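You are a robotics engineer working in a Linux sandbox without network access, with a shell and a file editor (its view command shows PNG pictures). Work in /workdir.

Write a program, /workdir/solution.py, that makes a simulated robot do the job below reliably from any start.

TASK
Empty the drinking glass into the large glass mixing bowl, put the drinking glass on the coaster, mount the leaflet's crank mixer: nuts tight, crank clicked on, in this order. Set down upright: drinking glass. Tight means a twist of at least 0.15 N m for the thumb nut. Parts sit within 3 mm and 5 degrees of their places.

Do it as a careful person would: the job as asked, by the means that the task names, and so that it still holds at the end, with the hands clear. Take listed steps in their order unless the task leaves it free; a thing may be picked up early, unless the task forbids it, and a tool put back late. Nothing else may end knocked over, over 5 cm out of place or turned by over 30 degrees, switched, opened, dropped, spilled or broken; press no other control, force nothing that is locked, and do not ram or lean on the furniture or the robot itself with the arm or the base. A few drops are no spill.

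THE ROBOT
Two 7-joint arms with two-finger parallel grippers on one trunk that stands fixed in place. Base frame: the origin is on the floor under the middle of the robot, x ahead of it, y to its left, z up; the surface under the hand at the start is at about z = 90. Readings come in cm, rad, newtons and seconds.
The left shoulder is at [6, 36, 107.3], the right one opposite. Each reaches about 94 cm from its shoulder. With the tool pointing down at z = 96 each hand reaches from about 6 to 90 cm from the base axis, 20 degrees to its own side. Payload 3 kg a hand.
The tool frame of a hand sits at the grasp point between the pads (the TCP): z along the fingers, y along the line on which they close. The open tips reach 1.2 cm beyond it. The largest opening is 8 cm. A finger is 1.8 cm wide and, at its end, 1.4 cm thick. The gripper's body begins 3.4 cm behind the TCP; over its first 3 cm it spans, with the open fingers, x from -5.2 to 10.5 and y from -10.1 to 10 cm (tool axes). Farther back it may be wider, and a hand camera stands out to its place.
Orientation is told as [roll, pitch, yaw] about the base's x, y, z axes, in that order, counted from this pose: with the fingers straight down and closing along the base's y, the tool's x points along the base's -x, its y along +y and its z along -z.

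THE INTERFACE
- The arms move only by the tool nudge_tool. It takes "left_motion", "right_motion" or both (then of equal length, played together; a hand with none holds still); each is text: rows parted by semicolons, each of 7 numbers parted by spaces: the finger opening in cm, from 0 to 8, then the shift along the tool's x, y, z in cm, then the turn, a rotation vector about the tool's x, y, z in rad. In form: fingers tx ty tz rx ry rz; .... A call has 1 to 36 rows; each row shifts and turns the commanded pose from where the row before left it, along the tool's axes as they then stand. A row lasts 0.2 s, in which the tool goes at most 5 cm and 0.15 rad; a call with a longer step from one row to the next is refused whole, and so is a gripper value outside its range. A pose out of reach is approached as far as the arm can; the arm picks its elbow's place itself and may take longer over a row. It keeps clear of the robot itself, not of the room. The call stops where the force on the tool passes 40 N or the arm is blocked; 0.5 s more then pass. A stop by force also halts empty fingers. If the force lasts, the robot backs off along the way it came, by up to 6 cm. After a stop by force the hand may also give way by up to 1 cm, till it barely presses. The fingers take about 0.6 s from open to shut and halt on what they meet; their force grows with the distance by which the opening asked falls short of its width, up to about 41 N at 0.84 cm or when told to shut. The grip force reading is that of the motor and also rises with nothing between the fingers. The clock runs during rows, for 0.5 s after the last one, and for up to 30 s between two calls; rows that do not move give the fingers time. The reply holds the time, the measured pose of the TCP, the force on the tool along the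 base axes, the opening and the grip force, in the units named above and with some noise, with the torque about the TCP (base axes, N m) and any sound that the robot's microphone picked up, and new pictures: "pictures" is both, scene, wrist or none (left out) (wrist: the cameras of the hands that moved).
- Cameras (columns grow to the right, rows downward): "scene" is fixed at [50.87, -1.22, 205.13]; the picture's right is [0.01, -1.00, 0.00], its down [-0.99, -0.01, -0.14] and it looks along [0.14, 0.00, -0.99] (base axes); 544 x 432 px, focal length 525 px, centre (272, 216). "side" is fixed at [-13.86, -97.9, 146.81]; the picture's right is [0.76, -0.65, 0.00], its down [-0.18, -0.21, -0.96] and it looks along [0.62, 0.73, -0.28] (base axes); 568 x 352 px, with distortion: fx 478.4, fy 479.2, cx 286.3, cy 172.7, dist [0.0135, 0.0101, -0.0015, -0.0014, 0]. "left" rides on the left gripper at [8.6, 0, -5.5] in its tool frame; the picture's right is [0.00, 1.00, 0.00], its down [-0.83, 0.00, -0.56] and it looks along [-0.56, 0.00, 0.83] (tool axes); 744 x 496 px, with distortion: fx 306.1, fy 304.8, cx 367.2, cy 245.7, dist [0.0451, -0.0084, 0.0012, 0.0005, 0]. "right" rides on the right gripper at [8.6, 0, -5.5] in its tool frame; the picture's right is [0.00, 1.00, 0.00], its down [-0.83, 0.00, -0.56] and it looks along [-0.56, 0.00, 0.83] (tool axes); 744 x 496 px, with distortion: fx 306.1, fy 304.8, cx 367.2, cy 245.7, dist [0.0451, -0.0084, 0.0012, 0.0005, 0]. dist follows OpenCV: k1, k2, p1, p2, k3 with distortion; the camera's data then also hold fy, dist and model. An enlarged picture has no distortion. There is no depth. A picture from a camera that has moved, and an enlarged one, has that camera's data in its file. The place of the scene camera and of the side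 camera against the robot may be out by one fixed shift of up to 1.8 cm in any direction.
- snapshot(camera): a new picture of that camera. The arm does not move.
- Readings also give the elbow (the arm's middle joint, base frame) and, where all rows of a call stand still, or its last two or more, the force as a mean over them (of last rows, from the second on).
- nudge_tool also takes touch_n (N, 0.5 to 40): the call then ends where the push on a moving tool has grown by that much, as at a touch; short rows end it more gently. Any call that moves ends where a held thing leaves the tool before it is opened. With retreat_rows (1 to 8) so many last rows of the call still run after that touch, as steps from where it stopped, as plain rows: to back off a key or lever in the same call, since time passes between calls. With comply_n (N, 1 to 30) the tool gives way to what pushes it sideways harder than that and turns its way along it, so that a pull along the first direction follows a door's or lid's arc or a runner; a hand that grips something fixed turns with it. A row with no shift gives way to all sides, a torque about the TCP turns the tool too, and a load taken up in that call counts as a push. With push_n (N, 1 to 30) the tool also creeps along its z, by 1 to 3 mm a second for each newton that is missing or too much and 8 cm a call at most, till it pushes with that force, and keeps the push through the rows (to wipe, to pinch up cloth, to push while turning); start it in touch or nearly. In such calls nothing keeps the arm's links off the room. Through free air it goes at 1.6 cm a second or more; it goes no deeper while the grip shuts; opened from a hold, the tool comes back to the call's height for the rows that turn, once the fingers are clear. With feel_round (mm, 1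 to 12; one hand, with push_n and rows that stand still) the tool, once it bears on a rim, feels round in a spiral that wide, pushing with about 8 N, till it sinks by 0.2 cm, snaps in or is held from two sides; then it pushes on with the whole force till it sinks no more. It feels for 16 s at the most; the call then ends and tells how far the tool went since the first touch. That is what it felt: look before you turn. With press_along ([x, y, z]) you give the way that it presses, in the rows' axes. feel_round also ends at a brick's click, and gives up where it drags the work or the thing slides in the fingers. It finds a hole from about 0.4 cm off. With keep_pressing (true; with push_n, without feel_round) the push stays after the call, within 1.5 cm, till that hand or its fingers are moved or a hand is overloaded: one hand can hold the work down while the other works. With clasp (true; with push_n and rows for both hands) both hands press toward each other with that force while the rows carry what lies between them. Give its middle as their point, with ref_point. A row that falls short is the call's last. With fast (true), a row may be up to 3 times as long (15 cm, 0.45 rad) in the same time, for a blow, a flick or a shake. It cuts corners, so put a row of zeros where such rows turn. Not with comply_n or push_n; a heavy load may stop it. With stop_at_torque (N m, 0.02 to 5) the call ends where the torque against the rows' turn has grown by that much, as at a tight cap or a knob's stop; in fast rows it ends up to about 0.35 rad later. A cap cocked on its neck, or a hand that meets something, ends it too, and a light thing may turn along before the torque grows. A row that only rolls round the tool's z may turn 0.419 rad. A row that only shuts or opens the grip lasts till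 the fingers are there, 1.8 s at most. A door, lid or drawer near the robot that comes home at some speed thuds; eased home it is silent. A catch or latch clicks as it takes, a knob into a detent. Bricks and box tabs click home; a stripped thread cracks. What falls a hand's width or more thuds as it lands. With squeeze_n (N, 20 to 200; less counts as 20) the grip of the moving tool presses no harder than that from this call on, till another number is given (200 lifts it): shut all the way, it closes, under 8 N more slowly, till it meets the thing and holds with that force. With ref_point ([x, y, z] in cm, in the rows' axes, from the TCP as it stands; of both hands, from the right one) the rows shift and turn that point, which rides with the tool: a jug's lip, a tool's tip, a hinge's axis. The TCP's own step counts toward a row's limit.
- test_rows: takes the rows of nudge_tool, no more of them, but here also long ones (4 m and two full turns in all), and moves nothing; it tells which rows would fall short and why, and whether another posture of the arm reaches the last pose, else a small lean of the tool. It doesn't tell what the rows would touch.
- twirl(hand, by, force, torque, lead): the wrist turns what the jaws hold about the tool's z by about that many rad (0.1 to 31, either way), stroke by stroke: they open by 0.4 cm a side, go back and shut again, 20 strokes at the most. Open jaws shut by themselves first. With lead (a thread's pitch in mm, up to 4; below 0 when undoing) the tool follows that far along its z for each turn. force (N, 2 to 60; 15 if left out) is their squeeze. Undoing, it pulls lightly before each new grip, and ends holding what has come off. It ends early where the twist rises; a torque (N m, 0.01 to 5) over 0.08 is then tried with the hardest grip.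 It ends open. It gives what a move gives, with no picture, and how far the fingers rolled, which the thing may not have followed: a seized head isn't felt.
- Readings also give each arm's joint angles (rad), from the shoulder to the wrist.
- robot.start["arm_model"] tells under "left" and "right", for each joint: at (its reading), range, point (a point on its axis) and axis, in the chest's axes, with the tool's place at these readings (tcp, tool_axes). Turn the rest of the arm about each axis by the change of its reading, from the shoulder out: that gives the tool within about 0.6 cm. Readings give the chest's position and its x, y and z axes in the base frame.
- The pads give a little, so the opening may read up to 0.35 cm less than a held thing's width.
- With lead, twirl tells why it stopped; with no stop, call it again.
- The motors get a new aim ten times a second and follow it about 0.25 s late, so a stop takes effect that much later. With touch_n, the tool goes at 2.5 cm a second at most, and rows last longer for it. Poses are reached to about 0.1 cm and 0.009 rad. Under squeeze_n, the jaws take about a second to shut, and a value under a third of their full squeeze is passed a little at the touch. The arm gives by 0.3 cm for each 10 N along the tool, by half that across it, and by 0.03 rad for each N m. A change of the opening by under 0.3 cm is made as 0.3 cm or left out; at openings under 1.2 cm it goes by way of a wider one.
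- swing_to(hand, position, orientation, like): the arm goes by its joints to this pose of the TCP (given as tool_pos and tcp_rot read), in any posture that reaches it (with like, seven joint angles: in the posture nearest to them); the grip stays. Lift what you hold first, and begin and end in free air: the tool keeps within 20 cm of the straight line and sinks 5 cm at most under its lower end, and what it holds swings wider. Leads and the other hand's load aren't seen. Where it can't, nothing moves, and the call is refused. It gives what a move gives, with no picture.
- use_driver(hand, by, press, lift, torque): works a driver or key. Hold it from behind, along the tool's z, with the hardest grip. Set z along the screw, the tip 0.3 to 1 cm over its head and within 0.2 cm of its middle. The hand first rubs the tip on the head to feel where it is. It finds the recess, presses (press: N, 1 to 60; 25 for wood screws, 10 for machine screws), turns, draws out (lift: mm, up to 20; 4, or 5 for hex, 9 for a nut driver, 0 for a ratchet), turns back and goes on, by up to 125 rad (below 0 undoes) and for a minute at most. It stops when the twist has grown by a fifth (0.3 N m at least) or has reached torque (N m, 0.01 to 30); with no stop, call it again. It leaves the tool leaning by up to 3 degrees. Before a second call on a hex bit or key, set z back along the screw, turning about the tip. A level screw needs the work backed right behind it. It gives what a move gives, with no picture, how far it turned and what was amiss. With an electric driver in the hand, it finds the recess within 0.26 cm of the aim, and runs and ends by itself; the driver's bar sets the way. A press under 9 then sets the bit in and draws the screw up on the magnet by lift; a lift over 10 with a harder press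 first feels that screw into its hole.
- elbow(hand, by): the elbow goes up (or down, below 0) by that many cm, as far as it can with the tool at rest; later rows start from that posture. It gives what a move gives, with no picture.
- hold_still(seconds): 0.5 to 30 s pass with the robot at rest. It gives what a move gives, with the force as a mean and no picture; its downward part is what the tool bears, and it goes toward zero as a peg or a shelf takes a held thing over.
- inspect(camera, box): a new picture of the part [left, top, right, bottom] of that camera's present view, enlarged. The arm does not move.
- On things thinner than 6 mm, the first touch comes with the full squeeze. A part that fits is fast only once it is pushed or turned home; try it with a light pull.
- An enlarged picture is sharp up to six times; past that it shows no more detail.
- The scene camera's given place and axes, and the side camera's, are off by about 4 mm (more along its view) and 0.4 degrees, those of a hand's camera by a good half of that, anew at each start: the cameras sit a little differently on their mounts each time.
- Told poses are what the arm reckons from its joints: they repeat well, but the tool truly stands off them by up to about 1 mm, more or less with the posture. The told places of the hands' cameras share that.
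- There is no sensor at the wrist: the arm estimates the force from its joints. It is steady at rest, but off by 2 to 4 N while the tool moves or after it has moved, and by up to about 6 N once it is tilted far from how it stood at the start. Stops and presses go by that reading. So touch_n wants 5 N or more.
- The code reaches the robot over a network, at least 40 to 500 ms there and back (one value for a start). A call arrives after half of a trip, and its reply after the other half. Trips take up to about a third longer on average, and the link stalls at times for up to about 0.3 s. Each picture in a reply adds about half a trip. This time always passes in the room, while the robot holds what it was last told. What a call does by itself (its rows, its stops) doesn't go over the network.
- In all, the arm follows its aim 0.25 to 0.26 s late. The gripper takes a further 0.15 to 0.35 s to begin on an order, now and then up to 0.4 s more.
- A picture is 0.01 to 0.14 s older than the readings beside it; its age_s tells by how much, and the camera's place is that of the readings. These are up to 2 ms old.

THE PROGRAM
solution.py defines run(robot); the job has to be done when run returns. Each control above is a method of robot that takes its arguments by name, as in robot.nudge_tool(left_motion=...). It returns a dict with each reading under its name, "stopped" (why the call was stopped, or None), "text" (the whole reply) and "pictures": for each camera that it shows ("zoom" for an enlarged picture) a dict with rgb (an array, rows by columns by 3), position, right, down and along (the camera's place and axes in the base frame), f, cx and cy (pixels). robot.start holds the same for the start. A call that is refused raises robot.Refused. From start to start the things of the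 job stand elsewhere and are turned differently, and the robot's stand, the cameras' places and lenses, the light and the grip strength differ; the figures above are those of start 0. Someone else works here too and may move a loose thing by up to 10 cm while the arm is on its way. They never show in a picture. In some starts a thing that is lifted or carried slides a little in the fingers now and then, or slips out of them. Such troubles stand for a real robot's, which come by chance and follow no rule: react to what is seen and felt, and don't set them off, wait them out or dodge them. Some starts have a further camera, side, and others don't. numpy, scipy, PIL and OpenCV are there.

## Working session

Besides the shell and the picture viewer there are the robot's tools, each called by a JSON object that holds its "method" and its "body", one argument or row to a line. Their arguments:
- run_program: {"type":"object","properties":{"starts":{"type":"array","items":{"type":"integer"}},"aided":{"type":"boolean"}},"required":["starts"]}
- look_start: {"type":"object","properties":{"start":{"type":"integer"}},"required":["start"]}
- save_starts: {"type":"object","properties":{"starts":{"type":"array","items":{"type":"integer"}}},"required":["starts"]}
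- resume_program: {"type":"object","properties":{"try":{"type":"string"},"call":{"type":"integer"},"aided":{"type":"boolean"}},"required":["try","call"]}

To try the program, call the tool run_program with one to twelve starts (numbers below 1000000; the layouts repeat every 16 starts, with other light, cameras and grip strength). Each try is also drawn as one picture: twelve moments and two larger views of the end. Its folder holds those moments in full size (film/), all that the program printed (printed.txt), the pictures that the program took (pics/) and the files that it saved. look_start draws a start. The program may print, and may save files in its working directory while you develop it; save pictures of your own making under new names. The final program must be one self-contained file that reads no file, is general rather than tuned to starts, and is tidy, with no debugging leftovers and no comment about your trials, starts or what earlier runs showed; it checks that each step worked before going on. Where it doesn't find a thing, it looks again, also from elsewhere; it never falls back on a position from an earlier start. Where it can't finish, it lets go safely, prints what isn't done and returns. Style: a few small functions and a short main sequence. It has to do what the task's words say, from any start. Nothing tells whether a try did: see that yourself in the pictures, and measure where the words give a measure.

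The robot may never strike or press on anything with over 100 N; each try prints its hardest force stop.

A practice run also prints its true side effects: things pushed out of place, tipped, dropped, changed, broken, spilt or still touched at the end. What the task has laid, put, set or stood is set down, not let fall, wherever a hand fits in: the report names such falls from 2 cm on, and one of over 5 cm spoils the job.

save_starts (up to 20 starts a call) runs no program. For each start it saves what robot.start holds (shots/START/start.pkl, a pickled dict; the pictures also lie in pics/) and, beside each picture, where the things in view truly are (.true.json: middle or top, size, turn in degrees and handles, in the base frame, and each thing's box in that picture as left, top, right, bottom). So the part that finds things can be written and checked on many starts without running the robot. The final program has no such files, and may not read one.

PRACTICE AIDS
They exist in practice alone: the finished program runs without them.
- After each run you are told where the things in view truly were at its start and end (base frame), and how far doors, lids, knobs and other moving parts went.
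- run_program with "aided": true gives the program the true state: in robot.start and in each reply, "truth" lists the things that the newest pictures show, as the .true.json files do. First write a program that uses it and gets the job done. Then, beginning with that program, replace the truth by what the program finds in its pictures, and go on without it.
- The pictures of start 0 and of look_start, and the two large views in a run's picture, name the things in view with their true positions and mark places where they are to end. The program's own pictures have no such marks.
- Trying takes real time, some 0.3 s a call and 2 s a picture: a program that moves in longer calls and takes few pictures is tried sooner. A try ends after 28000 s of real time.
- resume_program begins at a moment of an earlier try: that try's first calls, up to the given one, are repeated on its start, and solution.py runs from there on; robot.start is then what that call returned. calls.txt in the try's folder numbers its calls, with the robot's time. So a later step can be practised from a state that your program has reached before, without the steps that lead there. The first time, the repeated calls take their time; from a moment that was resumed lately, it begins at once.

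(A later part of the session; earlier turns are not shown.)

```bash
cd /workdir; cat src/e_arm.py src/f_plan.py
```

```text
# ---------------------------------------------------------------- the arms

HOME = [0, -0.8, -0.2, 2.3, -0.1, 1.6, -0.1]


class Arm:
    """An arm with its kinematics, its camera and the thing that it holds.

    grip: the held thing's pose in the tool's frame. exit: the way out while the hand is round a thing at rest."""

    def __init__(self, robot, side):
        start, model = robot.start, robot.start['arm_model'][side]
        chest = frame(start['chest axes'], start['chest position'])
        self.robot, self.side, self.sign = robot, side, 1 if side == 'left' else -1
        self.zero, self.limits = np.array(model['at']), np.array(model['range']) + [0.1, -0.1]
        self.limits[3, 0] = 0.6
        self.pivots, self.axes = apply(chest, model['point']), unit(np.array(model['axis'])) @ chest[:3, :3].T
        self.twists = np.array([np.pad(np.cross(axis, [X, Y, Z, -pivot]).T, ((0, 1), (0, 0)))
                                for axis, pivot in zip(self.axes, self.pivots)])
        self.tip = chest @ frame(model['tool_axes'], model['tcp'])
        self.park = tool_pose((35, 45 * self.sign, 125))
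        self.held = self.grasp = self.grip = None
        self.opening, self.correction, self.exit = 8.0, np.eye(4), []
        self.read(start)

    def read(self, reply):
        self.reply, self.joints = reply, np.array(reply[self.side + '_joint angles'])
        self.pose = tool_pose(reply[self.side + '_tool_pos'], *reply[self.side + '_tcp_rot'][::-1])
        self.width = reply[self.side + '_opening']
        if self.held:
            self.held.pose = self.pose @ self.grip
        return reply

    def forward(self, joints):
        """The tool's pose and each joint's pivot and axis."""
        angles = (joints - self.zero)[:, None, None]
        turns = np.eye(4) + sin(angles) * self.twists + (1 - cos(angles)) * self.twists @ self.twists
        links = np.array(list(accumulate(turns, np.matmul)))
        pivots, axes = np.einsum('nij,knj->kni', links[:, :3, :3], [self.pivots, self.axes])
        return links[-1] @ self.tip, pivots + links[:, :3, 3], axes

    def solve(self, goal, joints):
        """The joint angles with which the arm comes to goal from these, or None."""
        for _ in range(14):
            pose, pivots, axes = self.forward(joints)
            error = np.r_[(place(goal) - place(pose)) / 30, rotvec(goal, pose)]
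            if norm(error) < 0.003:
                return joints
            slopes = np.c_[np.cross(axes, place(pose) - pivots) / 30, axes]
            free = (2 * abs(self.limits.T - joints).min(0)).clip(0.05, 1)[:, None] * slopes
            step = free @ np.linalg.solve(slopes.T @ free + 1e-3 * np.eye(6), error * min(1, 0.4 / norm(error)))
            joints = (joints + step).clip(*self.limits.T)

    def stretch(self, tool):
        """How far the wrist is from the shoulder."""
        return norm(apply(tool, -21 * Z) - self.pivots[0])

    def rows(self, way, step, angle):
        poses = [self.pose]
        for pose in way:
            poses += between(poses[-1], pose, step, angle)
        return [[*place(change), *rotvec(change)] for change in inv(poses[:-1]) @ poses[1:]]

    def motion(self, rows):
        return {self.side + '_motion': '; '.join(' '.join(f'{value:.4f}' for value in (self.opening, *row)) for row in rows)}

    def reaches(self, way):
        """Whether the robot says that the arm can follow a way from where it is."""
        rows = np.array(self.rows(way, 100, 2))[:36]
        allowed = (norm(rows[:, :3], axis=1).cumsum() < 390) & (norm(rows[:, 3:], axis=1).cumsum() < 12)
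        return 'short' not in self.robot.test_rows(**self.motion(rows[allowed]))['text']

    def send(self, rows, **options):
        return self.read(self.robot.nudge_tool(**self.motion(rows), pictures='none', **options))

    def move(self, *way, step=4.0, angle=0.12, **options):
        """Goes through the poses. Tells whether it came through without a stop."""
        rows = self.rows(way, step, angle)
        for first in range(0, len(rows), 36):
            if self.send(rows[first:first + 36], **options)['stopped']:
                return False
        return norm(place(self.pose) - place(way[-1])) < 1.5

    def go(self, *way, **options):
        if not self.move(*way, **options):
            raise Trouble(f"the {self.side} arm fell short: {self.reply['stopped'] or 'out of reach'}")

    def feel(self, *way, step=0.25):
        """Goes gently through the poses, up to a touch. Tells how far short of the last one it stopped."""
        self.move(*way, step=step, angle=0.03, touch_n=6)
        return norm(place(self.pose) - place(way[-1]))

    def swing_home(self):
        """Rises clear of the table and goes by the joints to the parking place, in the usual posture."""
        self.move(shift(z=max(0, 123 - self.pose[2, 3])) @ self.pose)
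        self.read(self.robot.swing_to(hand=self.side, position=place(self.park).tolist(), orientation=[0, 0, 0], like=HOME))

    def set_fingers(self, opening):
        self.opening = min(opening, 8)
        self.send(np.zeros((1, 6)))

    @property
    def load(self):
        return self.held and (self.held.shape, self.grip)

    def snapshot(self):
        return self.robot.snapshot(camera=self.side)['pictures'][self.side]

    def view(self, picture, pose, with_load=True):
        screens = [(fingers(round(self.width, 1)), pose)]
        if with_load and self.held and self.held.kind != 'glass':
            screens.append((self.held.shape, pose @ self.grip))
        return View(picture, pose @ self.correction @ inv(pose), screens)

    def calibrate(self, shots):
        """Finds the camera's true place from pictures of the open fingers, each with the tool's pose."""
        views = [View(picture, inv(pose)) for picture, pose in shots]
        fits = [fit(OPEN_PADS, shift(*views[0].camera[:3, 2] * depth), views, [0.5] * 3 + [0.003] * 3,
                    (0.5, 0.25, 0.12, 0.06, 0.03), shift(*views[0].eye)) for depth in (0, -0.5, 0.5, -1, 1)]
        self.correction = inv(max(fits, key=lambda found: found[1])[0])


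# ---------------------------------------------------------------- planning

# What a grasp is good for; each does for the ones before it as well.
SHOVE, CARRY, MOUNT = range(3)
# pose: of the tool in the part's frame. aside: how far to the side the hand comes down before it slides in.
Grasp = namedtuple('Grasp', 'pose width opening cost use aside')
# poses: those that a part may take in the frame of the base. depth: how far above them it hovers first.
Seat = namedtuple('Seat', 'base poses depth')
# way: to a hover near the part. entry: from there to the grasp. push: a shift to make instead of taking the part.
Plan = namedtuple('Plan', 'arm grasp way entry push', defaults=[None])
ALL_ROUND = range(0, 360, 15)
REACH = 80.5


def either_side(middle, *offsets):
    return sorted({sign * middle + side * offset for offset in (0, *offsets) for sign in (1, -1) for side in (1, -1)})


def grasps(use, point, width, spins, leans, skews=(0,), backs=(0,), cost=0.0, spare=1.6, aside=0.0):
    """Ways to close on a point of a part. The hand is spun about the part's z, skewed about x,
    leans about its line of closing (degrees) and stands back along its fingers."""
    spins, skews, leans = [[(turn(axis, radians(angle)), abs(angle)) for angle in angles]
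                           for axis, angles in ((Z, spins), (X, skews), (Y, leans))]
    centre, tips = shift(*point), [turn(Y, pi) @ shift(z=-back) for back in backs]
    return [Grasp(centre @ spun @ skewed @ leaning @ tip, width, min(width + spare, 8),
                  cost + min(skew, abs(skew - 90)) / 60 + (tip[2, 3] - backs[0]) / 2 + (use == MOUNT) * lean / 100, use, aside)
            for (spun, _), (skewed, skew), (leaning, lean), tip in product(spins, skews, leans, tips)]


@lru_cache
def grasps_of(kind):
    level, across = [angle + 90 for angle in either_side(90, 10, 20)], either_side(90, *range(7, 57, 7))
    if kind == 'glass':
        sets = [grasps(MOUNT, (0, 0, 8.0), 7.8, ALL_ROUND, (0, 6, 12), aside=side) for side in (3.1, -3.1)]
    elif kind == 'bridge':
        sets = [grasps(MOUNT, (x, 0, 0), 4.8, (0, 180), either_side(0, 20), cost=abs(x) / 8, spare=2.2) for x in (0, 5, -5)]
    elif kind == 'gearbox':
        sets = [grasps(MOUNT, (0, 0, 2.1), 4, (0, 180), either_side(0, 15), spare=2),
                grasps(MOUNT, (0, 0, 4.7), 1, ALL_ROUND, either_side(0, 20), cost=0.5)]
    elif kind == 'nut':
        sets = [grasps(MOUNT, (0, 0, 1.45), 2.65, range(0, 360, 10), [0], spare=1.3),
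                grasps(MOUNT, (0, 0, 1.1), 2.65, ALL_ROUND, either_side(20, 10), backs=[0.6], cost=0.3, spare=1.3)]
    elif kind == 'crank':
        sets = [grasps(MOUNT, (0, 0, 1.5), 2.2, (0, 180), [0]),
                grasps(CARRY, (5.6, 0, 3.6), 2.35, either_side(90, 10, 20), either_side(75, 8, 16, 24, 32), backs=(0.3, 0.6)),
                *[grasps(CARRY, point, width, (90, -90), across, (80, 90, 100), (0.3, 0.6), 0.3)
                  for point, width in (((2.9, 0, 0.55), 1.1), ((0, 0, 0.95), 1.9), ((5.6, 0, 2.3), 4.6))]]
    else:
        sets = [*[grasps(MOUNT, (0, 0, z), 1.4, ALL_ROUND, either_side(lean), backs=[0.3 * (lean > 0)])
                  for lean, z in ((0, 1.95), (10, 1.8), (20, 1.85), (40, 1.8), (55, 1.7), (65, 1.65), (72, 1.6))],
                grasps(CARRY, (0, 0, 0.1), 3.7, level, across, either_side(0, 10, 20), (0.2, 0.7), 0.1, spare=1.3),
                grasps(CARRY, (0, 0, 1.5), 1.4, level, across, either_side(0, 12), [0.6], 0.5),
                grasps(CARRY, (0, 0, -2.65), 0.5, level, either_side(90, 7, 14), either_side(0, 12), [0.6], 0.4, spare=2),
                grasps(CARRY, (0, 0, -0.5), 1.8, (0, 180), across, range(69, 112, 7), [2.0], 0.7, spare=1.4),
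                grasps(CARRY, (0, 0, -7.2), 2.7, level, across, either_side(0, 9), (0.3, 0.7), 0.6, spare=2),
                grasps(SHOVE, (0, 0, -7), 2.7, level, across, either_side(36, 9, 18), (0.3, 0.7), spare=2.8)]
    return sum(sets, [])


class Room:
    """Points on all that is in the way, and the test of moves against them."""

    def __init__(self, things, clutter, clutter_height):
        self.points = np.vstack([*[np.c_[clutter, np.full(len(clutter), TABLE + z)] for z in np.linspace(2, clutter_height, 3)],
                                 *[apply(thing.pose, thing.shape.cloud) for thing in things]])
        self.tree = cKDTree(self.points)
        self.ceiling = 2 + max(apply(thing.pose, thing.shape.corners)[:, 2].max() for thing in things if thing.kind != 'leaflet')

    def gap(self, shape, pose):
        corners = apply(pose, shape.corners)
        low, high = corners.min(0), corners.max(0)
        if low[2] < TABLE:
            return -1
        near = self.points[self.tree.query_ball_point((low + high) / 2, norm(high - low) / 2 + 1)]
        return shape.distance(apply(inv(pose), near[near[:, 2] > low[2] - 2]), min(1.5, low[2] - TABLE))

    def hand_gap(self, tool, opening):
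        return self.gap(PALM, tool) if self.gap(fingers(opening), tool) > 0.14 else -1

    def arm_gap(self, arm, joints):
        tool, pivots, _ = arm.forward(joints)
        balls = np.r_[[apply(tool, -21 * Z)], np.linspace(pivots[5], pivots[3], 6)]
        return np.minimum(self.tree.query(balls)[0], balls[:, 2] - TABLE).min() - 6.5

    def trace(self, arm, joints, way, opening, load=None, least=0.25):
        """The joint angles at the end of a way of tool poses, or None if it is blocked or out of reach.

        load: the shape of what is held and its pose in the hand."""
        legs = [between(*pair, 1.8, 0.12) for pair in zip(way, way[1:])]
        for pose in [pose for leg in legs for pose in leg[::-3][::-1]]:
            joints = arm.solve(pose, joints)
            if joints is None or joints[5] < 0.2 or self.arm_gap(arm, joints) < 0:
                return None
        for pose in sum(legs, [])[::-1]:
            if self.hand_gap(pose, opening) < least or load and self.gap(load[0], pose @ load[1]) < 0.1:
                return None
        return joints

    def raised(self, arm, tool, load=None):
        """The pose above tool at which the hand and its load pass over everything, drawn in to be in reach."""
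        corners = np.vstack([PALM.corners, 1.5 * Z, *([apply(load[1], load[0].corners)] if load else [])])
        tool = shift(z=max(0, self.ceiling - apply(tool, corners)[:, 2].min())) @ tool
        inward = unit((arm.pivots[0] - place(tool)) * [1, 1, 0])
        return shift(*inward * max(0, arm.stretch(tool) - 79) * 1.15) @ tool

    def route(self, arm, joints, start, end, opening, load=None, least=0.25):
        """A way from one tool pose to another, over the top if they are far apart, and the joint angles then, or None."""
        if norm(place(end) - place(start)) < 4 and norm(rotvec(end, start)) < 0.3:
            if (reached := self.trace(arm, joints, [start, end], opening, load, least)) is not None:
                return [end], reached
        first, last = self.raised(arm, start, load), self.raised(arm, end, load)
        middle = (place(first) + place(last) + place(arm.park)) / 3 * [1, 1, 0] + Z * max(first[2, 3], last[2, 3])
        for yaw in (None, 0, pi / 2, -pi / 2):
            via = [] if yaw is None else [self.raised(arm, tool_pose(middle, yaw), load)]
            way = [start, first, *via, last, end]
            if (reached := self.trace(arm, joints, way, opening, load, least)) is not None:
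                return way[1:], reached


def entries(tool, part_pose, grasp):
    """Ways by which the open hand may come to a grasp, as shifts of the tool."""
    along = tool[:3, 2]
    if grasp.aside:
        aside = np.cross(tool[:3, 1], -part_pose[:3, 2]) * grasp.aside
        return [[aside + 5 * Z, aside]]
    ways = [[-5 * along], [-3 * along], [-10 * along]]
    if abs(tool[2, 1]) < 0.2 and along[2] > -0.95:
        ways += [[4 * Z], [(0.5 * Z - 7 * unit(along * [1, 1, 0])), 0.5 * Z]]
    return ways


def plan_entry(room, arm, part, grasp, least):
    """The way to a hover near the part, the way on to the grasp and the joint angles there, or None."""
    tool = part.pose @ grasp.pose
    for steps in entries(tool, part.pose, grasp):
        entry = [shift(*step) @ tool for step in steps] + [tool]
        if room.hand_gap(entry[0], grasp.opening) > least and arm.stretch(entry[0]) < REACH:
            route = room.route(arm, arm.joints, arm.pose, entry[0], grasp.opening, None, least)
            if route and (joints := room.trace(arm, route[1], entry, grasp.opening, None, least)) is not None:
                return route[0], entry, joints


def plan_lift(room, arm, joints, tool, part, grip, width, least):
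    """The way up with a part, if need be first sideways, and the joint angles then, or None."""
    slides = [[1.3 * Z, (reach * cos(angle), reach * sin(angle), 1.3)] for reach in (3, 6, 10, 14) for angle in radians(ALL_ROUND)]
    for steps in [[10.5 * Z if part.hangs else 2.5 * Z], *slides]:
        lift = [shift(*step) @ tool for step in steps]
        if min(room.hand_gap(lift[-1], width), room.gap(part.shape, lift[-1] @ grip) + least - 0.1) > least:
            lift.append(room.raised(arm, lift[-1], (part.shape, grip)))
            if (reached := room.trace(arm, joints, [lift[0], *lift], width, (part.shape, grip), least)) is not None:
                return lift, reached


def release_opening(grasp):
    return min(grasp.width + 1, 8)


def plan_delivery(room, arm, joints, lead, shape, grip, grasp, seats, suits=None):
    """The seat, the part's pose on it and the way to a hover over that from the end of the way lead, or None."""
    opening, start, ranked = release_opening(grasp), lead[-1], []
    for seat in seats:
        for pose in seat.poses:
            tool = seat.base.pose @ pose @ inv(grip)
            way = [shift(z=seat.depth) @ tool, tool, *[shift(*step) @ tool for step in entries(tool, tool @ grip, grasp)[0][::-1]]]
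            if max(map(arm.stretch, way)) < REACH and (gap := room.hand_gap(tool, opening)) > 0.3:
                ranked.append((norm(rotvec(tool, start)) / 3 - gap, seat, pose, way))
    for _, seat, pose, way in sorted(ranked, key=lambda choice: choice[0])[:14]:
        route = room.route(arm, joints, start, way[0], grasp.width, (shape, grip))
        if route and room.trace(arm, route[1], way, opening) is not None and arm.reaches([*lead, *route[0], *way]):
            if not suits or suits(arm, grip, seat.base.pose @ pose):
                return seat, pose, route[0]


def open_grasps(arms, part, use, failed):
    """The arms and grasps for a part that are in reach, clear of the table and unlike the failed ones, handiest first."""
    choices = [grasp for grasp in grasps_of(part.kind) if grasp.use >= use]
    tools = part.pose @ np.array([grasp.pose for grasp in choices])
    usable = (tools[:, 2, 2] < -0.3) & ((tools[:, 2, :3] @ PALM.corners.T).min(1) + tools[:, 2, 3] > TABLE + 0.3)
    for tool in failed:
        usable &= norm((tools - tool) @ np.diag([6, 6, 6, 1]), axis=(1, 2)) > 2.5
    efforts = [grasp.cost for grasp in choices] + tools[:, 2, 2] + 0.1 * tools[:, 0, 0] + abs(tools[:, 2, 1])
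    ranked = []
    for arm in arms:
        stretch = norm(tools[:, :3, 3] - 21 * tools[:, :3, 2] - arm.pivots[0], axis=1)
        ranked += [(efforts[i] + max(0, stretch[i] - 60) / 40, arm, choices[i])
                   for i in np.flatnonzero(usable & (stretch < REACH))]
    return [(arm, grasp) for _, arm, grasp in sorted(ranked, key=lambda choice: choice[0])]


def plan_move(room, choices, part, seats, suits=None, margins=(1.0, 0.6, 0.3)):
    """The first of the choices of arm and grasp that takes a part to one of the seats, with most room, or None."""
    gaps = {}
    for least in margins:
        tries = 0
        for arm, grasp in choices:
            if id(grasp) not in gaps:
                gaps[id(grasp)] = room.hand_gap(part.pose @ grasp.pose, grasp.opening)
            if gaps[id(grasp)] < least or (tries := tries + 1) > 10 and tries % 5:
                continue
            if entry := plan_entry(room, arm, part, grasp, least):
                grip = inv(grasp.pose)
                lift = plan_lift(room, arm, entry[2], entry[1][-1], part, grip, grasp.width, least)
                if lift and plan_delivery(room, arm, lift[1], entry[0] + entry[1] + lift[0], part.shape, grip, grasp, seats, suits):
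                    return Plan(arm, grasp, *entry[:2])
            if tries > 80:
                break


def plan_shove(room, choices, part):
    """A plan that pushes a lying beater out into the open with the hand loosely round it, or None."""
    tall = cKDTree(room.points[room.points[:, 2] > TABLE + 7, :2])
    for least, (arm, grasp) in product((0.8, 0.3), choices):
        tool = part.pose @ grasp.pose
        if room.hand_gap(tool, grasp.opening) > least and (entry := plan_entry(room, arm, part, grasp, least)):
            pushes = [part.pose[:3, 1] * length + 0.1 * Z for length in (7, -7, 5, -5)]
            for push in sorted(pushes, key=lambda push: -tall.query((place(tool) + push)[:2])[0])[:2]:
                if room.trace(arm, entry[2], [tool, shift(*push) @ tool], grasp.opening, None, least) is not None:
                    return Plan(arm, grasp, *entry[:2], push)


def plan_pour(room, arm, grip, bowl):
    """The way to the bowl and the tool poses that tip the glass over it, away from the camera, or None."""
    load, tilts = (SHAPES['glass'], grip), np.arange(0, 109, 4)
    lip = shift(-4.06, 0, -10.8) @ turn(Z, -heading(-grip[0]))
    inward = unit((arm.pivots[0] - bowl.at) * [1, 1, 0])
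    for rise, draw, swing in product((0, 1.5, 3, 4.5), (0, 2.5, 5), radians([-60, -45, -75, -30, -90, 60, 45, 75])):
        way = [shift(*bowl.at + inward * (draw + np.interp(tilt, (0, 30), (6, 0)))
                     + Z * np.interp(tilt, (0, 65), (23.5, 15 + rise))) @ turn(Z, heading(inward) + swing)
               @ turn(Y, radians(tilt)) @ lip @ inv(grip) for tilt in tilts]
        if room.hand_gap(way[-1], 8) > 1 and (route := room.route(arm, arm.joints, arm.pose, way[0], 8, load)):
            if room.trace(arm, route[1], way, 8, load, 1) is not None:
                return route[0], way
```

```bash
cd /workdir; cat src/g_job.py
```

```text
# ---------------------------------------------------------------- looking, taking and putting

# Where a hand looks the table over from: x, y on its own side, z and pitch.
LOOKOUTS = [(52, 34, 128, 0.3), (68, 30, 124, 0.15), (68, 8, 122, 0), (50, 8, 128, 0.3)]
# For each part: what it goes on, its poses there and how far above them it is clear of that.
MOUNTS = {
    'glass': ('coaster', [all_ways(shift(z=0.6), 24)], 2),
    'bridge': ('bowl', [all_ways(turn(Z, pi / 2) @ shift(z=11.35), 2)], 3),
    'beater': ('bridge', [[shift(x) @ spin for spin in all_ways(shift(), 24)] for x in (HOLE, -HOLE)], 10.6),
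    'gearbox': ('bridge', [all_ways(shift(z=0.68), 2)], 3.2),
    'nut': ('gearbox', [[shift(x) @ spin for spin in all_ways(shift(z=1), 24)] for x in (STUD, -STUD)], 2.2),
    'crank': ('gearbox', [all_ways(shift(z=4.1), 2)], 1.7),
}
# A held part may be as it was, have sagged or have turned: the support that each needs more, and the doubt.
SLIDES = [(0, [0.03] * 3 + [0.003] * 3), (0.02, [0.04, 0.04, 0.6] + [0.003] * 3), (0.06, [0.4] * 3 + [0.12] * 3)]
# How high the unknown things are taken to be: on the safe side first, then as low as they usually are.
CLUTTER_HEIGHTS = (6.5, 5.2)


class Cell:
    """The arms and what is known of the table. failed: tool poses of grasps that did not work."""

    def __init__(self, robot):
        self.robot, self.arms = robot, [Arm(robot, side) for side in ('left', 'right')]
        self.things, self.failed, self.surveys = [], [], 0
        self.clutter, self.clutter_height, self.places = None, CLUTTER_HEIGHTS[0], None
        self.table = Thing('coaster', shift(z=TABLE))

    def all(self, kind, loose=False):
        found = [thing for thing in self.things if thing.kind == kind and not (loose and thing.base)]
        if not found:
            raise Trouble(f'the {kind} is not to be seen')
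        return found

    def holder(self):
        return next((arm for arm in self.arms if arm.held), None)

    def others(self, *but):
        return [thing for thing in self.things if thing not in (*but, *[arm.held for arm in self.arms])]

    def screens(self, *but):
        return [(thing.shape, thing.pose) for thing in self.others(*but) if thing.kind != 'glass']

    def room(self, *but):
        return Room(self.others(*but), self.clutter, self.clutter_height)

    def relocate(self, thing, pose):
        for rider in [other for other in self.things if other.base is thing]:
            self.relocate(rider, pose @ inv(thing.pose) @ rider.pose)
        thing.pose = pose

    def route(self, arm, goal):
        """A way to a pose high over the table, or None."""
        route = self.things and self.room().route(arm, arm.joints, arm.pose, goal, round(arm.width, 1), arm.load, -2)
        way = route[0] if route else [shift(z=max(0, 122 - arm.pose[2, 3])) @ arm.pose, goal]
        return way if arm.reaches(way) else None

    def make_way(self, arm=None):
        """Parks the arms but this one and one that steadies something."""
        for other in self.arms:
            if other is not arm and not other.exit and norm(place(other.pose) - place(other.park)) > 2:
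                if way := self.route(other, other.park):
                    other.go(*way)
                if not other.held and (not way or abs(other.joints - HOME).max() > 0.8):
                    other.swing_home()

    def survey(self):
        """Looks the table over, each time from other places, and finds anew what is not where it was."""
        views, back, yaw = [], (0, 8, 3)[self.surveys % 3], (0, 0.4, -0.4)[self.surveys % 3]
        for arm in self.arms:
            self.make_way(arm)
            shots = []
            if not arm.held and arm.opening < 8:
                arm.set_fingers(8)
            for x, y, z, pitch in LOOKOUTS:
                if way := self.route(arm, tool_pose((x - back, y * arm.sign, z), yaw * arm.sign, 0 if arm.held else pitch)):
                    arm.go(*way)
                shots.append((arm.snapshot(), arm.pose))
            if not self.surveys:
                arm.calibrate(shots)
            views += [arm.view(*shot) for shot in shots]
        self.surveys += 1
        lost = [thing for thing in self.others() if not thing.base and not self.finds_again(thing, views)]
        known = [thing for thing in self.things if thing not in lost]
        self.things = find_things(views, known)
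        for old, new in product(lost, self.things[len(known):]):
            for rider in [thing for thing in known if thing.base is old and old.kind == new.kind]:
                rider.base = new
                self.relocate(rider, shift(*new.at - old.at) @ rider.pose)
        self.clutter, self.places = find_clutter(views, self.others())

    def finds_again(self, thing, views):
        screens = screens_of(self.others(thing))
        pose, score = thing.refit(best_views(views, thing.middle, 4, []) or views, doubt_of(thing), screens)
        return score > needed(thing.kind) and thing.distance(pose) < 0.8

    def look(self, arm):
        """A view from the arm's camera. The hold on its load is measured in it."""
        picture = arm.snapshot()
        if part := arm.held:
            views, screens, axes = [arm.view(picture, arm.pose, False)], self.screens(), shift(*place(arm.pose))
            finds = [(*part.refit(views, doubt, screens, axes), cost) for cost, doubt in SLIDES]
            if max(score for _, score, _ in finds) < 0.4:
                guesses = [shift(z=-sag) @ arm.pose @ turn(axis, angle) @ arm.grip
                           for sag, axis, angle in product((0, 1), (X, Y, Z), (-0.6, -0.3, 0.3, 0.6))]
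                finds += [(*part.refit(views, SLIDES[2][1], screens, axes, guess), 0.17) for guess in guesses]
            pose, score, cost = max(finds, key=lambda find: find[1] - find[2])
            if score - cost < 0.25 or arm.width < 0.2:
                raise Trouble(f'the {part.kind} has slipped in the hand')
            part.pose, arm.grip = pose, inv(arm.pose) @ pose
        return arm.view(picture, arm.pose)

    def measure(self, thing, views):
        """Sets a thing's pose from near views. Tells how far that is from the one known before."""
        pose, score = thing.refit(views, doubt_of(thing), self.screens(thing))
        aslant = thing.kind == 'bowl' and views[-1].camera[2, 2] > -0.97
        if score < (0.12 if aslant else 0.27) or aslant and thing.distance(pose) > 1.2:
            raise Trouble(f'the {thing.kind} is not where it was')
        moved = thing.distance(pose)
        if not aslant:
            self.relocate(thing, pose)
        return moved

    def overview(self):
        """Measures the bowl from straight above, where its rim shows truly, and returns that view."""
        bowl = self.all('bowl')[0]
        free = sorted([arm for arm in self.arms if not arm.held], key=lambda arm: -arm.sign * bowl.at[1])
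        for arm, yaw in product(free, (0, 0.6, 1.2, 1.6)):
            tool = tool_pose((0, 0, 0), yaw * arm.sign, 0.6)
            tool = shift(*bowl.at + 36 * Z - apply(tool, (8.6, 0, -5.5))) @ tool
            if arm.stretch(tool) < 78:
                self.make_way(arm)
                if way := self.route(arm, tool):
                    arm.set_fingers(8)
                    arm.go(*way)
                    view = self.look(arm)
                    self.measure(bowl, [view])
                    return view
        raise Trouble('the bowl is out of reach')

    def seats(self, kind):
        """The seats for a kind of part that are still free."""
        base, sites, depth = MOUNTS[kind]
        base = self.all(base)[0]
        taken = [thing.at for thing in self.things if thing.kind == kind and thing.base]
        return [Seat(base, poses, depth) for poses in sites if all(norm(place(base.pose @ poses[0]) - at) > 2 for at in taken)]

    def stops(self, part):
        """The seats for a part, then places on the table to take it anew, each with the test that it leads on."""
        room, stops = self.room(part), [(self.seats(part.kind), None)]
        rests = {'beater': [turn(Y, 1.48)], 'crank': [shift(), part.pose]}.get(part.kind, [shift()])
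        spots = {tuple(min(self.places, key=lambda spot: norm(spot - (44, y)))) for y in (0, 18, -18)}
        for rest in rests:
            points = apply(rest, part.shape.corners)
            rest = shift(*-(points.min(0) + points.max(0))[:2] / 2, -points[:, 2].min()) @ rest

            def leads_on(arm, grip, pose, seats=stops[-1][0], use=MOUNT if len(stops) == 1 else CARRY, known={}):
                if (key := (use, pose.tobytes())) not in known:
                    staged = Thing(part.kind, pose)
                    known[key] = plan_move(room, open_grasps(self.arms, staged, use, []), staged, seats, None, [1.0])
                return known[key]
            stops.append(([Seat(self.table, [shift(*spot) @ pose for pose in all_ways(rest, 12)], 2) for spot in spots], leads_on))
        return stops

    def plan(self, parts, suits=None):
        """A part, and a plan that takes it to its seat, or else to a stop on the way, or else pushes it free."""
        self.make_way()
        for self.clutter_height, level, part in product(CLUTTER_HEIGHTS, range(3), parts):
            room, stops = self.room(part), self.stops(part)
            if level < len(stops):
                choices = open_grasps(self.arms, part, CARRY if level else MOUNT, self.failed)
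                plan = plan_move(room, choices, part, stops[level][0], stops[level][1] or suits)
            else:
                plan = part.kind == 'beater' and plan_shove(room, open_grasps(self.arms, part, SHOVE, self.failed), part)
            if plan:
                return part, plan
        raise Trouble(f'no hand can get at the {parts[0].kind}')

    def reach_for(self, part, choices):
        """Brings an open hand round a part of the mixer, by the first arm and grasp that will do, and returns the arm."""
        room = self.room(*[thing for thing in self.things if thing.base and thing.kind != 'glass'])
        for arm, grasp in choices:
            self.make_way(arm)
            if (entry := plan_entry(room, arm, part, grasp, 0.3)) and arm.reaches(entry[0] + entry[1]):
                self.approach(room, part, Plan(arm, grasp, *entry[:2]))
                return arm
        raise Trouble(f'no hand can get at the {part.kind}')

    def approach(self, room, part, plan):
        """Brings the open hand round a part, minding the part on the way."""
        arm, grasp = plan.arm, plan.grasp
        self.failed.append(plan.entry[-1])
        arm.set_fingers(grasp.opening)
        arm.go(*plan.way)
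        views = [self.look(arm)]
        self.measure(part, views)
        entry = [shift(*place(pose) - place(plan.entry[-1])) @ part.pose @ grasp.pose for pose in plan.entry]
        if room.trace(arm, arm.joints, [arm.pose, *entry], grasp.opening, None, 0.1) is None:
            raise Trouble(f'the way to the {part.kind} is blocked')
        arm.go(entry[0])
        arm.grasp, arm.exit = grasp, entry[-2::-1]
        if arm.feel(*entry[1:]) > 0.6:
            raise Trouble(f'the hand met something on its way to the {part.kind}')
        self.measure(part, [*views, self.look(arm)])
        arm.feel(part.pose @ grasp.pose)
        self.failed.pop()

    def close(self, arm, part):
        """Shuts the hand on a part and measures the part as the fingers have lined it up."""
        arm.set_fingers(0)
        off_middle = apply(inv(arm.pose) @ part.pose, place(arm.grasp.pose))[1]
        self.relocate(part, shift(*-off_middle * arm.pose[:3, 1]) @ part.pose)
        self.failed.append(arm.pose)
        if arm.width < 0.2 or abs(arm.width - arm.grasp.width) > 0.8 or self.measure(part, [self.look(arm)]) > 1.6:
            raise Trouble(f'the fingers have no good hold on the {part.kind}')
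        self.failed.pop()

    def take(self, part, plan):
        arm = plan.arm
        self.approach(self.room(part), part, plan)
        if plan.push is not None:
            arm.feel(shift(*plan.push) @ arm.pose)
            arm.exit = [shift(*plan.push) @ pose for pose in arm.exit]
            raise Trouble(f'the {part.kind} had to be pushed free')
        self.close(arm, part)
        arm.held, arm.grip = part, inv(arm.pose) @ part.pose
        for least in (1.0, 0.6, 0.3, 0):
            if lift := plan_lift(self.room(), arm, arm.joints, arm.pose, part, arm.grip, round(arm.width, 1), least):
                break
        else:
            self.failed.append(arm.pose)
            raise Trouble(f'there is no way to lift the {part.kind}')
        arm.exit = []
        arm.go(*lift[0], step=2.5)
        self.look(arm)
        return arm

    def align(self, arm, seat, pose, height, asides=()):
        """Brings the load to a height over its seat, by what the camera shows of both."""
        def hover():
            return shift(z=height) @ seat.base.pose @ pose @ inv(arm.grip)
        views, room = [], self.room()
        for aside in asides:
            tool = shift(*unit(hover()[:3, 1] * [1, 1, 0]) * aside) @ hover()
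            if room.trace(arm, arm.joints, [arm.pose, tool], round(arm.width, 1), arm.load) is not None:
                arm.go(tool)
                views.append(self.look(arm))
        for _ in range(4):
            arm.go(hover())
            views.append(self.look(arm))
            if seat.base is not self.table:
                self.measure(seat.base, views)
            if arm.held.distance(hover() @ arm.grip) < 0.4:
                return
        raise Trouble(f'the {arm.held.kind} does not come into line')

    def sink(self, arm, tool, top, bottom, step):
        """Goes down between two heights over a tool pose, first by short steps that steer it onto the plumb line."""
        return all(arm.feel(shift(z=z) @ tool, step=step) < 0.3 for z in (top - 0.2, top - 0.5, top - 0.8, bottom))

    def lower(self, arm, seat, pose, offset):
        """Lowers the load onto its seat, offset along the tool's x and y. Tells whether it went all the way."""
        part, staged, height = arm.held, seat.base is self.table, seat.depth
        self.align(arm, seat, pose, height, (3.5, -3.5) * (not staged and part.kind in ('gearbox', 'nut', 'crank')))
        if height > 5:
            if not self.sink(arm, seat.base.pose @ pose @ inv(arm.grip), height, 2.4, 0.4):
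                return False
            self.align(arm, seat, pose, height := 2.4)
        goal = seat.base.pose @ pose
        self.sink(arm, goal @ inv(arm.grip) @ shift(*offset), height, -0.3, 0.12)
        self.look(arm)
        return abs(apply(part.pose, part.shape.corners) - apply(goal, part.shape.corners))[:, 2].max() < (1 if staged else 0.45)

    def release(self, arm, part):
        arm.held, arm.exit = None, []
        arm.set_fingers(release_opening(arm.grasp))
        arm.go(*[shift(*step) @ arm.pose for step in entries(arm.pose, part.pose, arm.grasp)[0][::-1]], step=2)

    def put(self, arm):
        """Puts the load on its seat, or else at a stop on the way. Tells whether it is seated."""
        self.make_way(arm)
        part, stops = arm.held, self.stops(arm.held)[arm.grasp.use < MOUNT:]
        for seats, suits in stops + [(seats, None) for seats, suits in stops if suits]:
            if delivery := plan_delivery(self.room(), arm, arm.joints, [arm.pose], part.shape, arm.grip, arm.grasp, seats, suits):
                break
        else:
            self.set_down(arm)
            raise Trouble(f'there is no way to carry the {part.kind} on')
        seat, pose, way = delivery
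        arm.go(*way)
        for offset in ((0, 0), (0.13, 0), (-0.13, 0), (0, 0.13), (0, -0.13)):
            if self.lower(arm, seat, pose, offset):
                break
            arm.go(shift(z=seat.depth + (seat.base.pose @ pose)[2, 3] - part.at[2]) @ arm.pose, step=1)
        else:
            raise Trouble(f'the {part.kind} does not go home')
        if part.kind == 'crank' and seat.base is not self.table:
            pose = shift(z=-0.7) @ pose
            self.click(arm)
        self.release(arm, part)
        part.pose = seat.base.pose @ pose
        if self.measure(part, [self.look(arm)]) < 0.9 and seat.base is not self.table:
            part.base = seat.base
        return bool(part.base)

    def click(self, arm):
        for push in (15, 30):
            if 'snap' in arm.send(np.zeros((8, 6)), push_n=push)['text']:
                return
        raise Trouble('the crank does not click on')

    def set_down(self, arm):
        """Lowers the load onto a bare place as the hand holds it, till it touches, and lets go."""
        part, spot = arm.held, min(self.places, key=lambda spot: norm(spot - (44, 18 * arm.sign)))
        arm.move(shift(z=max(0, 120 - arm.pose[2, 3])) @ arm.pose)
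        arm.go(shift(*spot - part.middle[:2]) @ arm.pose)
        arm.feel(shift(z=TABLE + 1 - arm.pose[2, 3]) @ arm.pose, step=0.4)
        self.release(arm, part)

    def let_go(self):
        """Frees the hands from what they are round, and from a load that has slipped out of place."""
        reply = self.robot.hold_still(seconds=1)
        for arm in self.arms:
            arm.read(reply)
            if arm.held and arm.width < 0.2:
                self.things.remove(arm.held)
                arm.held = None
            if way := arm.exit:
                arm.held, arm.exit = None, []
                arm.set_fingers(arm.grasp.opening)
                arm.move(*way, step=1)
        if arm := self.holder():
            try:
                self.look(arm)
            except Trouble:
                self.set_down(arm)
```

```bash
cd /workdir; cat src/h_main.py dev/hooks.py dev/build.py dev/lg.sh dev/mont.py; grep -ln MOUNT dev/*.py
```

```text
# ---------------------------------------------------------------- the job

def pour(cell):
    bowl, glasses = cell.all('bowl')[0], cell.all('glass')
    arm = cell.holder() or cell.take(*cell.plan(glasses, lambda arm, grip, _: plan_pour(cell.room(*glasses), arm, grip, bowl)))
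    cell.make_way(arm)
    if not (plan := plan_pour(cell.room(), arm, arm.grip, bowl)):
        raise Trouble('there is no room to pour')
    arm.go(*plan[0], step=2.5)
    cell.measure(bowl, [cell.look(arm)])
    arm.go(*plan[1], step=1, angle=0.036)
    cell.robot.hold_still(seconds=3)
    arm.go(*plan[1][::-1])


def mount(cell, kind):
    if kind == 'bridge':
        cell.overview()
    for _ in range(5):
        if cell.put(cell.holder() or cell.take(*cell.plan(cell.all(kind, loose=True)))):
            return
    raise Trouble(f'the {kind} does not stay in its place')


def from_above(arms, part):
    return [(arm, grasp) for arm, grasp in open_grasps(arms, part, MOUNT, []) if grasp.pose[2, 2] < -0.999]


def stroke(arm, sink, step, torque):
    """Grips the nut with the wrist wound back and turns it on. Tells whether the twist rose to torque."""
    arm.send([np.zeros(6)] + [(0, 0, 0, 0, 0, -0.4)] * int((arm.joints[6] - arm.limits[6, 0] - 0.1) / 0.4))
    arm.set_fingers(0)
    if abs(arm.width - arm.grasp.width) > 0.5:
        raise Trouble('the fingers have no good hold on the nut')
    stopped = arm.send([(0, 0, sink, 0, 0, 0)] + [(0, 0, 0, 0, 0, step)] * 12, stop_at_torque=torque)['stopped']
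    arm.set_fingers(arm.grasp.opening)
    return 'torque' in (stopped or '')


def screw(cell):
    """One hand steadies the far end of the bridge while the other runs a nut down and tightens it."""
    gearbox, nut = cell.all('gearbox')[0], next(nut for nut in cell.all('nut') if nut.base and not nut.tight)
    end = np.sign(apply(inv(gearbox.pose), nut.at)[0])
    helper, arm = sorted(cell.arms, key=lambda arm: arm.sign * (nut.at - gearbox.at)[1])
    cell.reach_for(gearbox, product([helper], grasps(CARRY, (-7.5 * end, 0, -0.3), 4.8, [90 - 90 * end], (-25, -20, -32))))
    cell.close(helper, gearbox)
    cell.reach_for(nut, from_above([arm], nut))
    for _ in range(14):
        sink = np.clip(apply(inv(gearbox.pose), nut.at)[2] - 0.4, 0, 0.076)
        nut.pose = shift(z=-sink) @ nut.pose
        if tight := stroke(arm, sink, 0.4, 0.2) and stroke(arm, 0, 0.1, 0.22):
            break
    views = [cell.look(arm)]
    cell.release(arm, nut)
    views.append(cell.look(arm))
    cell.release(helper, gearbox)
    cell.measure(gearbox, views)
    nut.pose, _ = nut.refit(views, [0.05, 0.05, 0.5] + [0.003] * 3, cell.screens(nut))
    nut.tight = tight and apply(inv(gearbox.pose), nut.at)[2] < 0.8
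    if not nut.tight:
        raise Trouble('the nut does not get tight')


def centre(cell):
    """Moves the mixer back to the middle of the bowl, should it have shifted."""
    bowl, gearbox = cell.all('bowl')[0], cell.all('gearbox')[0]
    for _ in range(4):
        cell.measure(gearbox, [cell.overview()])
        askew = heading(gearbox.pose[:3, 0]) % pi - pi / 2
        goal = shift(*bowl.at[:2], gearbox.at[2]) @ turn(Z, -askew) @ shift(*-gearbox.at) @ gearbox.pose
        if norm(place(goal) - gearbox.at) < 0.17 and abs(askew) < 0.04:
            return
        change = goal @ inv(gearbox.pose)
        arm = cell.reach_for(gearbox, from_above(cell.arms, gearbox))
        cell.close(arm, gearbox)
        arm.feel(change @ arm.pose, step=0.1)
        cell.relocate(gearbox, change @ gearbox.pose)
        cell.release(arm, gearbox)
    raise Trouble('the mixer does not stay in the middle of the bowl')


STEPS = [('empty the glass into the bowl', pour), ('put the glass on the coaster', mount, 'glass'),
         ('set the bridge on the bowl', mount, 'bridge'), *[('hang a beater in the bridge', mount, 'beater')] * 2,
         ('put the gearbox on', mount, 'gearbox'), *[('put a nut on', mount, 'nut'), ('tighten a nut', screw)] * 2,
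         ('centre the mixer', centre), ('click the crank on', mount, 'crank')]


def attempt(cell, step, *details):
    """Does a step and tells whether it worked. After a mishap it looks everything over and tries anew."""
    for tries in range(6):
        try:
            if tries:
                cell.let_go()
            if tries or not cell.things:
                cell.survey()
            step(cell, *details)
            return True
        except (Trouble, cell.robot.Refused) as trouble:
            print(trouble)
    return False


def withdraw(cell):
    cell.let_go()
    if arm := cell.holder():
        cell.set_down(arm)
    cell.make_way()


def run(robot):
    cell = Cell(robot)
    for done, (_, *step) in enumerate(STEPS):
        if not attempt(cell, *step):
            print('Not done:', '; '.join(name for name, *_ in STEPS[done:]))
            break
    attempt(cell, withdraw)


# ================================================================ development hooks
import base64, pickle, time, traceback
np.set_printoptions(precision=2, suppress=True, linewidth=200)
_log = open('log.txt', 'w')
_S = dict(calls=0, truth=[], clock=0, pic=0, t0=time.time())
def log(*a):
    print(f"[{_S['calls']}]", *a, file=_log, flush=True)
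class Proxy:
    def __init__(s, r): s.r, s.start, s.Refused = r, r.start, r.Refused
    def __getattr__(s, name):
        def call(**k):
            rep = getattr(s.r, name)(**k); _S['calls'] += 1
            if isinstance(rep, dict):
                if name == 'snapshot': _S['truth'] = rep.get('truth') or []; _S['pic'] = _S['calls']
                _S['clock'] = rep.get('clock', _S['clock'])
                extra = [l.replace('the force on the tool changed by as much as was asked', 'TOUCH')[:100] for l in rep.get('text', '').split('\n') if l.startswith(('stopped', 'heard', 'fingers rolled')) or 'short' in l]
                if name == 'test_rows':
                    if extra: log('    test', rep['text'][:150])
                    return rep
                if name == 'swing_to': log('    swing', k['hand'])
                if 'stop_at_torque' in k: extra.append(rep[('left' if 'left_motion' in k else 'right') + '_moment'])
                side = k.get('hand') or ('left' if 'left_motion' in k else 'right')
                if name == 'twirl' or extra or 'push_n' in k or (_VERBOSE and name == 'nudge_tool'):
                    log('   ', name, side, {a: b for a, b in k.items() if a in ('touch_n', 'push_n')}, rep.get(side + '_tool_pos'), 'F', rep.get(side + '_ft_force'), 'op', rep.get(side + '_opening'), extra)
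            return rep
        return call
_NAMES = {'bowl': ['large glass mixing bowl'], 'bridge': ['mixer bridge'], 'glass': ['drinking glass'], 'nut': ['thumb nut']}
_MID = {'glass': (0, 0, 5.4), 'bowl': (0, 0, 5.15), 'coaster': (0, 0, .3), 'bridge': (0, 0, .3), 'beater': (0, 0, -3.8), 'gearbox': (0, 0, 2.35), 'nut': (0, 0, .8), 'crank': (2.85, 0, 2.3)}
def _err(th):
    if th.kind not in _MID: return ''
    c = apply(th.pose, _MID[th.kind])
    T = [t for t in _S['truth'] if t['name'] in _NAMES.get(th.kind, [th.kind]) and 'centre' in t]
    tilt = np.degrees(np.arccos(min(1, th.pose[2, 2])))
    txt = f"at {c} yaw {np.degrees(heading(th.pose[:3, 0])):.1f} tilt {tilt:.1f}"
    if T:
        t = min(T, key=lambda t: norm(c - t['centre'])); txt += f" ERR {c - t['centre']} true yaw {t.get('yaw')} tilt {t.get('tilt')}"
    return txt
def _overlay(view, th, tag):
    im = (np.exp(view.image) - 16).clip(0, 255).astype(np.uint8)[:, :, ::-1].copy()
    m = match_edges(th.shape, th.pose, view, .06)
    for u, r in zip(view.project(m[:, :3]), m):
        ok = r[7] * np.exp(-.5 * (r[6] / .08) ** 2) > .4
        cv2.circle(im, tuple((u * 16).astype(int)), 18, (0, 255, 0) if ok else (255, 0, 255), -1, cv2.LINE_AA, 4)
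    cv2.putText(im, f"{_S['pic']} {tag} {th.kind}", (8, 24), 0, .8, (0, 255, 255), 2)
    cv2.imwrite(f"ov_{_S['pic']:03d}_{tag}_{th.kind.replace(' ', '')}.jpg", im)
_refit = Thing.refit
def _refit2(s, views, *a, **k):
    r = _refit(s, views, *a, **k); _S['scores'] = _S.get('scores', []) + [round(float(r[1]), 2)]; _S['views'] = views; _S['tried'] = Thing(s.kind, r[0]); return r
Thing.refit = _refit2
def _wrap(cls, name, before=None, after=None):
    f = getattr(cls, name)
    def g(s, *a, **k):
        if before: before(s, *a)
        try: r = f(s, *a, **k)
        except Trouble as e:
            if not getattr(e, 'seen', 0):
                e.seen = 1; log('TROUBLE in', name, e, _S.get('scores'))
                if name in ('look', 'measure'): _overlay(_S['views'][-1], _S['tried'], 'fail')
            raise
        if after: after(s, r, *a)
        return r
    setattr(cls, name, g)
def _clear(*a): _S['scores'] = []
_stroke = stroke
def stroke(arm, *a):
    r = _stroke(arm, *a); log('   stroke', a, r, 'q7 %.2f' % arm.joints[6]); return r
def _after_look(c, r, arm):
    if arm.held:
        log('  held', arm.held.kind, _S['scores'][:3], max(_S['scores']), 'slid %.2f' % arm.held.distance(arm.pose @ _S['grip']), 'w', arm.width, _err(arm.held)); _overlay(_S['views'][-1], arm.held, 'held')
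def _before_look(c, arm): _clear(); _S['grip'] = arm.grip
_wrap(Cell, 'look', _before_look, _after_look)
_wrap(Cell, 'measure', _clear, lambda c, r, th, views, *a: (log('  meas', th.kind, _S['scores'], f'n{len(views)} moved {r:.2f}', _err(th)), _overlay(views[-1], th, 'meas')))
_wrap(Cell, 'survey', None, lambda c, r, *a: log('survey', ' '.join(f'{t.kind}:{t.score:.2f}@{t.at[:2].round(0)}' for t in c.things)))
def _tdesc(T): return f"{place(T)} lean {np.degrees(np.arccos(-T[2,2])):.0f} yaw {np.degrees(heading(-T[:3,0])):.0f}"
_wrap(Cell, 'approach', lambda c, room, part, p: log('approach', part.kind, p.arm.side, 'w', p.grasp.width, 'use', p.grasp.use, _tdesc(p.entry[-1]), p.push), lambda c, r, room, part, p: log('  at', _tdesc(p.arm.pose), 'q', p.arm.joints))
_wrap(Cell, 'close', None, lambda c, r, arm, part: log('  closed', arm.width, arm.reply[arm.side + '_finger_force']))
_wrap(Cell, 'take')
_wrap(Cell, 'lower', lambda c, arm, seat, pose, *a: log('lower', arm.held.kind, 'on', 'table' if seat.base is c.table else seat.base.kind, _tdesc(seat.base.pose @ pose @ inv(arm.grip))),
      lambda c, r, arm, seat, pose, *a: log('  lowered', r, 'off', arm.held.at - place(seat.base.pose @ pose), 'dist %.2f' % arm.held.distance(seat.base.pose @ pose), 'q', arm.joints))
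_wrap(Cell, 'put', None, lambda c, r, *a: log('put ->', r))
def _dump(cell, k):
    ix = lambda t: None if t is None else cell.things.index(t)
    st = dict(step=k, calls=_S['calls'], things=[{**t.__dict__, 'shape': None, 'base': ix(t.base)} for t in cell.things],
              cell={a: b for a, b in cell.__dict__.items() if a not in ('robot', 'arms', 'things', 'table')},
              arms=[{**a.__dict__, 'robot': None, 'reply': None, 'held': ix(a.held), 'grasp': a.grasp and tuple(a.grasp)} for a in cell.arms])
    pickle.dump(st, open(f'state_{k:02d}.pkl', 'wb'))
def _restore(robot, st):
    cell = Cell.__new__(Cell); cell.__dict__.update(st['cell']); cell.robot = robot; cell.table = Thing('coaster', shift(z=TABLE))
    cell.things = [Thing(d['kind'], d['pose']) for d in st['things']]
    for t, d in zip(cell.things, st['things']): t.__dict__.update({**d, 'shape': t.shape, 'base': None if d['base'] is None else cell.things[d['base']]})
    cell.arms = []
    for d in st['arms']:
        a = Arm.__new__(Arm); a.__dict__.update(d); a.robot = robot; a.held = None if d['held'] is None else cell.things[d['held']]; a.grasp = d['grasp'] and Grasp(*d['grasp']); cell.arms.append(a)
    _S['calls'] = st['calls']
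    return cell
_attempt = attempt
_wrap(Cell, 'let_go', lambda c: log('LETGO'))
_wrap(Cell, 'set_down', lambda *a: log('SETDOWN'))
_wrap(Cell, 'plan', lambda *a: _S.update(tp=time.process_time()), lambda *a: log('planned in %.0f s' % (time.process_time() - _S['tp'])))
_wrap(Arm, 'go')
_print = print
def print(*a, **k):
    if 'file' not in k: log('PRINT', *a)
    _print(*a, **k)
def attempt(cell, step, *details):
    k = _S['step'] = _S.get('step', -1) + 1
    _dump(cell, k); log('==== step', k, step.__name__, *details, 'clock', _S['clock'], 'real %.0f' % (time.time() - _S['t0']))
    if k >= _LAST: raise SystemExit
    return _attempt(cell, step, *details)
_run = run
def run(robot):
    robot = Proxy(robot)
    try:
        if _RESUME:
            st = pickle.loads(base64.b64decode(_RESUME)); cell = _restore(robot, st); _S['step'] = st['step'] - 1
            del STEPS[:st['step']]; Cell.__new__ = lambda *a: cell; Cell.__init__ = lambda *a: None
            _run(robot)
        else: _run(robot)
    except SystemExit: pass
    except Exception: log(traceback.format_exc()); _print(traceback.format_exc()[-150:])
    log('end clock', _S['clock'], 'real %.0f' % (time.time() - _S['t0']))
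import sys, glob, base64, pickle, argparse
a = argparse.ArgumentParser(); a.add_argument('--resume'); a.add_argument('--last', type=int, default=99); a.add_argument('--final', action='store_true'); a.add_argument('-v', action='store_true'); a = a.parse_args()
src = ''.join(open(f).read() for f in sorted(glob.glob('/workdir/src/[a-z]_*.py')))
if not a.final:
    st = open(a.resume, 'rb').read() if a.resume else b''
    if st: print('resume at call', pickle.loads(st)['calls'])
    src += f"\n_RESUME = {base64.b64encode(st)!r}\n_LAST = {a.last}\n_VERBOSE = {a.v}\n" + open('/workdir/dev/hooks.py').read()
compile(src, 'solution.py', 'exec')
open('/workdir/solution.py', 'w').write(src)
#!/bin/bash
# lg.sh run [from] [to]: compact log
f=$(ls -d /workdir/runs/$1*)/log.txt
awk -v a=${2:-0} -v b=${3:-9999} '{n=substr($1,2)+0; if ($1 !~ /^\[/ || (n>=a && n<=b)) print}' $f | sed -E 's/ +/ /g; s/\[ /[/g; s/; the commanded pose.*//; s/nudge_tool //; s/true yaw/ty/; s/ stopped in row/ row/' | cut -c1-${W:-170}
import sys
sys.path.insert(0, '/workdir/dev')
from lib import *
# mont.py cols scale run/n[mhfr][:c] ... : overlays (or raw pictures) of these calls
cols, k = int(sys.argv[1]), float(sys.argv[2]); ims = []
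for a in sys.argv[3:]:
    if '/' in a: run, a = a.split('/'); d = glob.glob(f'/workdir/runs/{run}')[0]
    a, *crop = a.split(':')
    if a[-1] == 'r': fs = [shots(run)[int(a[:-1])]]
    else: fs = sorted(glob.glob(f'{d}/ov_{int(a.rstrip("mhf")):03d}_{a[-1] if a[-1] in "mhf" else ""}*.jpg'))
    im = cv2.imread(fs[0])
    if crop: im = cv2.resize(im[200:448, 186:558], None, fx=2, fy=2, interpolation=cv2.INTER_CUBIC)
    cv2.putText(im, run[-2:] + '/' + a, (8, 480), 0, .8, (0, 255, 255), 2)
    ims.append(cv2.resize(im, (int(744 * k), int(496 * k)), interpolation=cv2.INTER_AREA))
while len(ims) % cols: ims.append(ims[0] * 0)
cv2.imwrite('/workdir/pics/m.png', np.vstack([np.hstack(ims[i:i + cols]) for i in range(0, len(ims), cols)]))
dev/cal3.py
dev/lib.py
```

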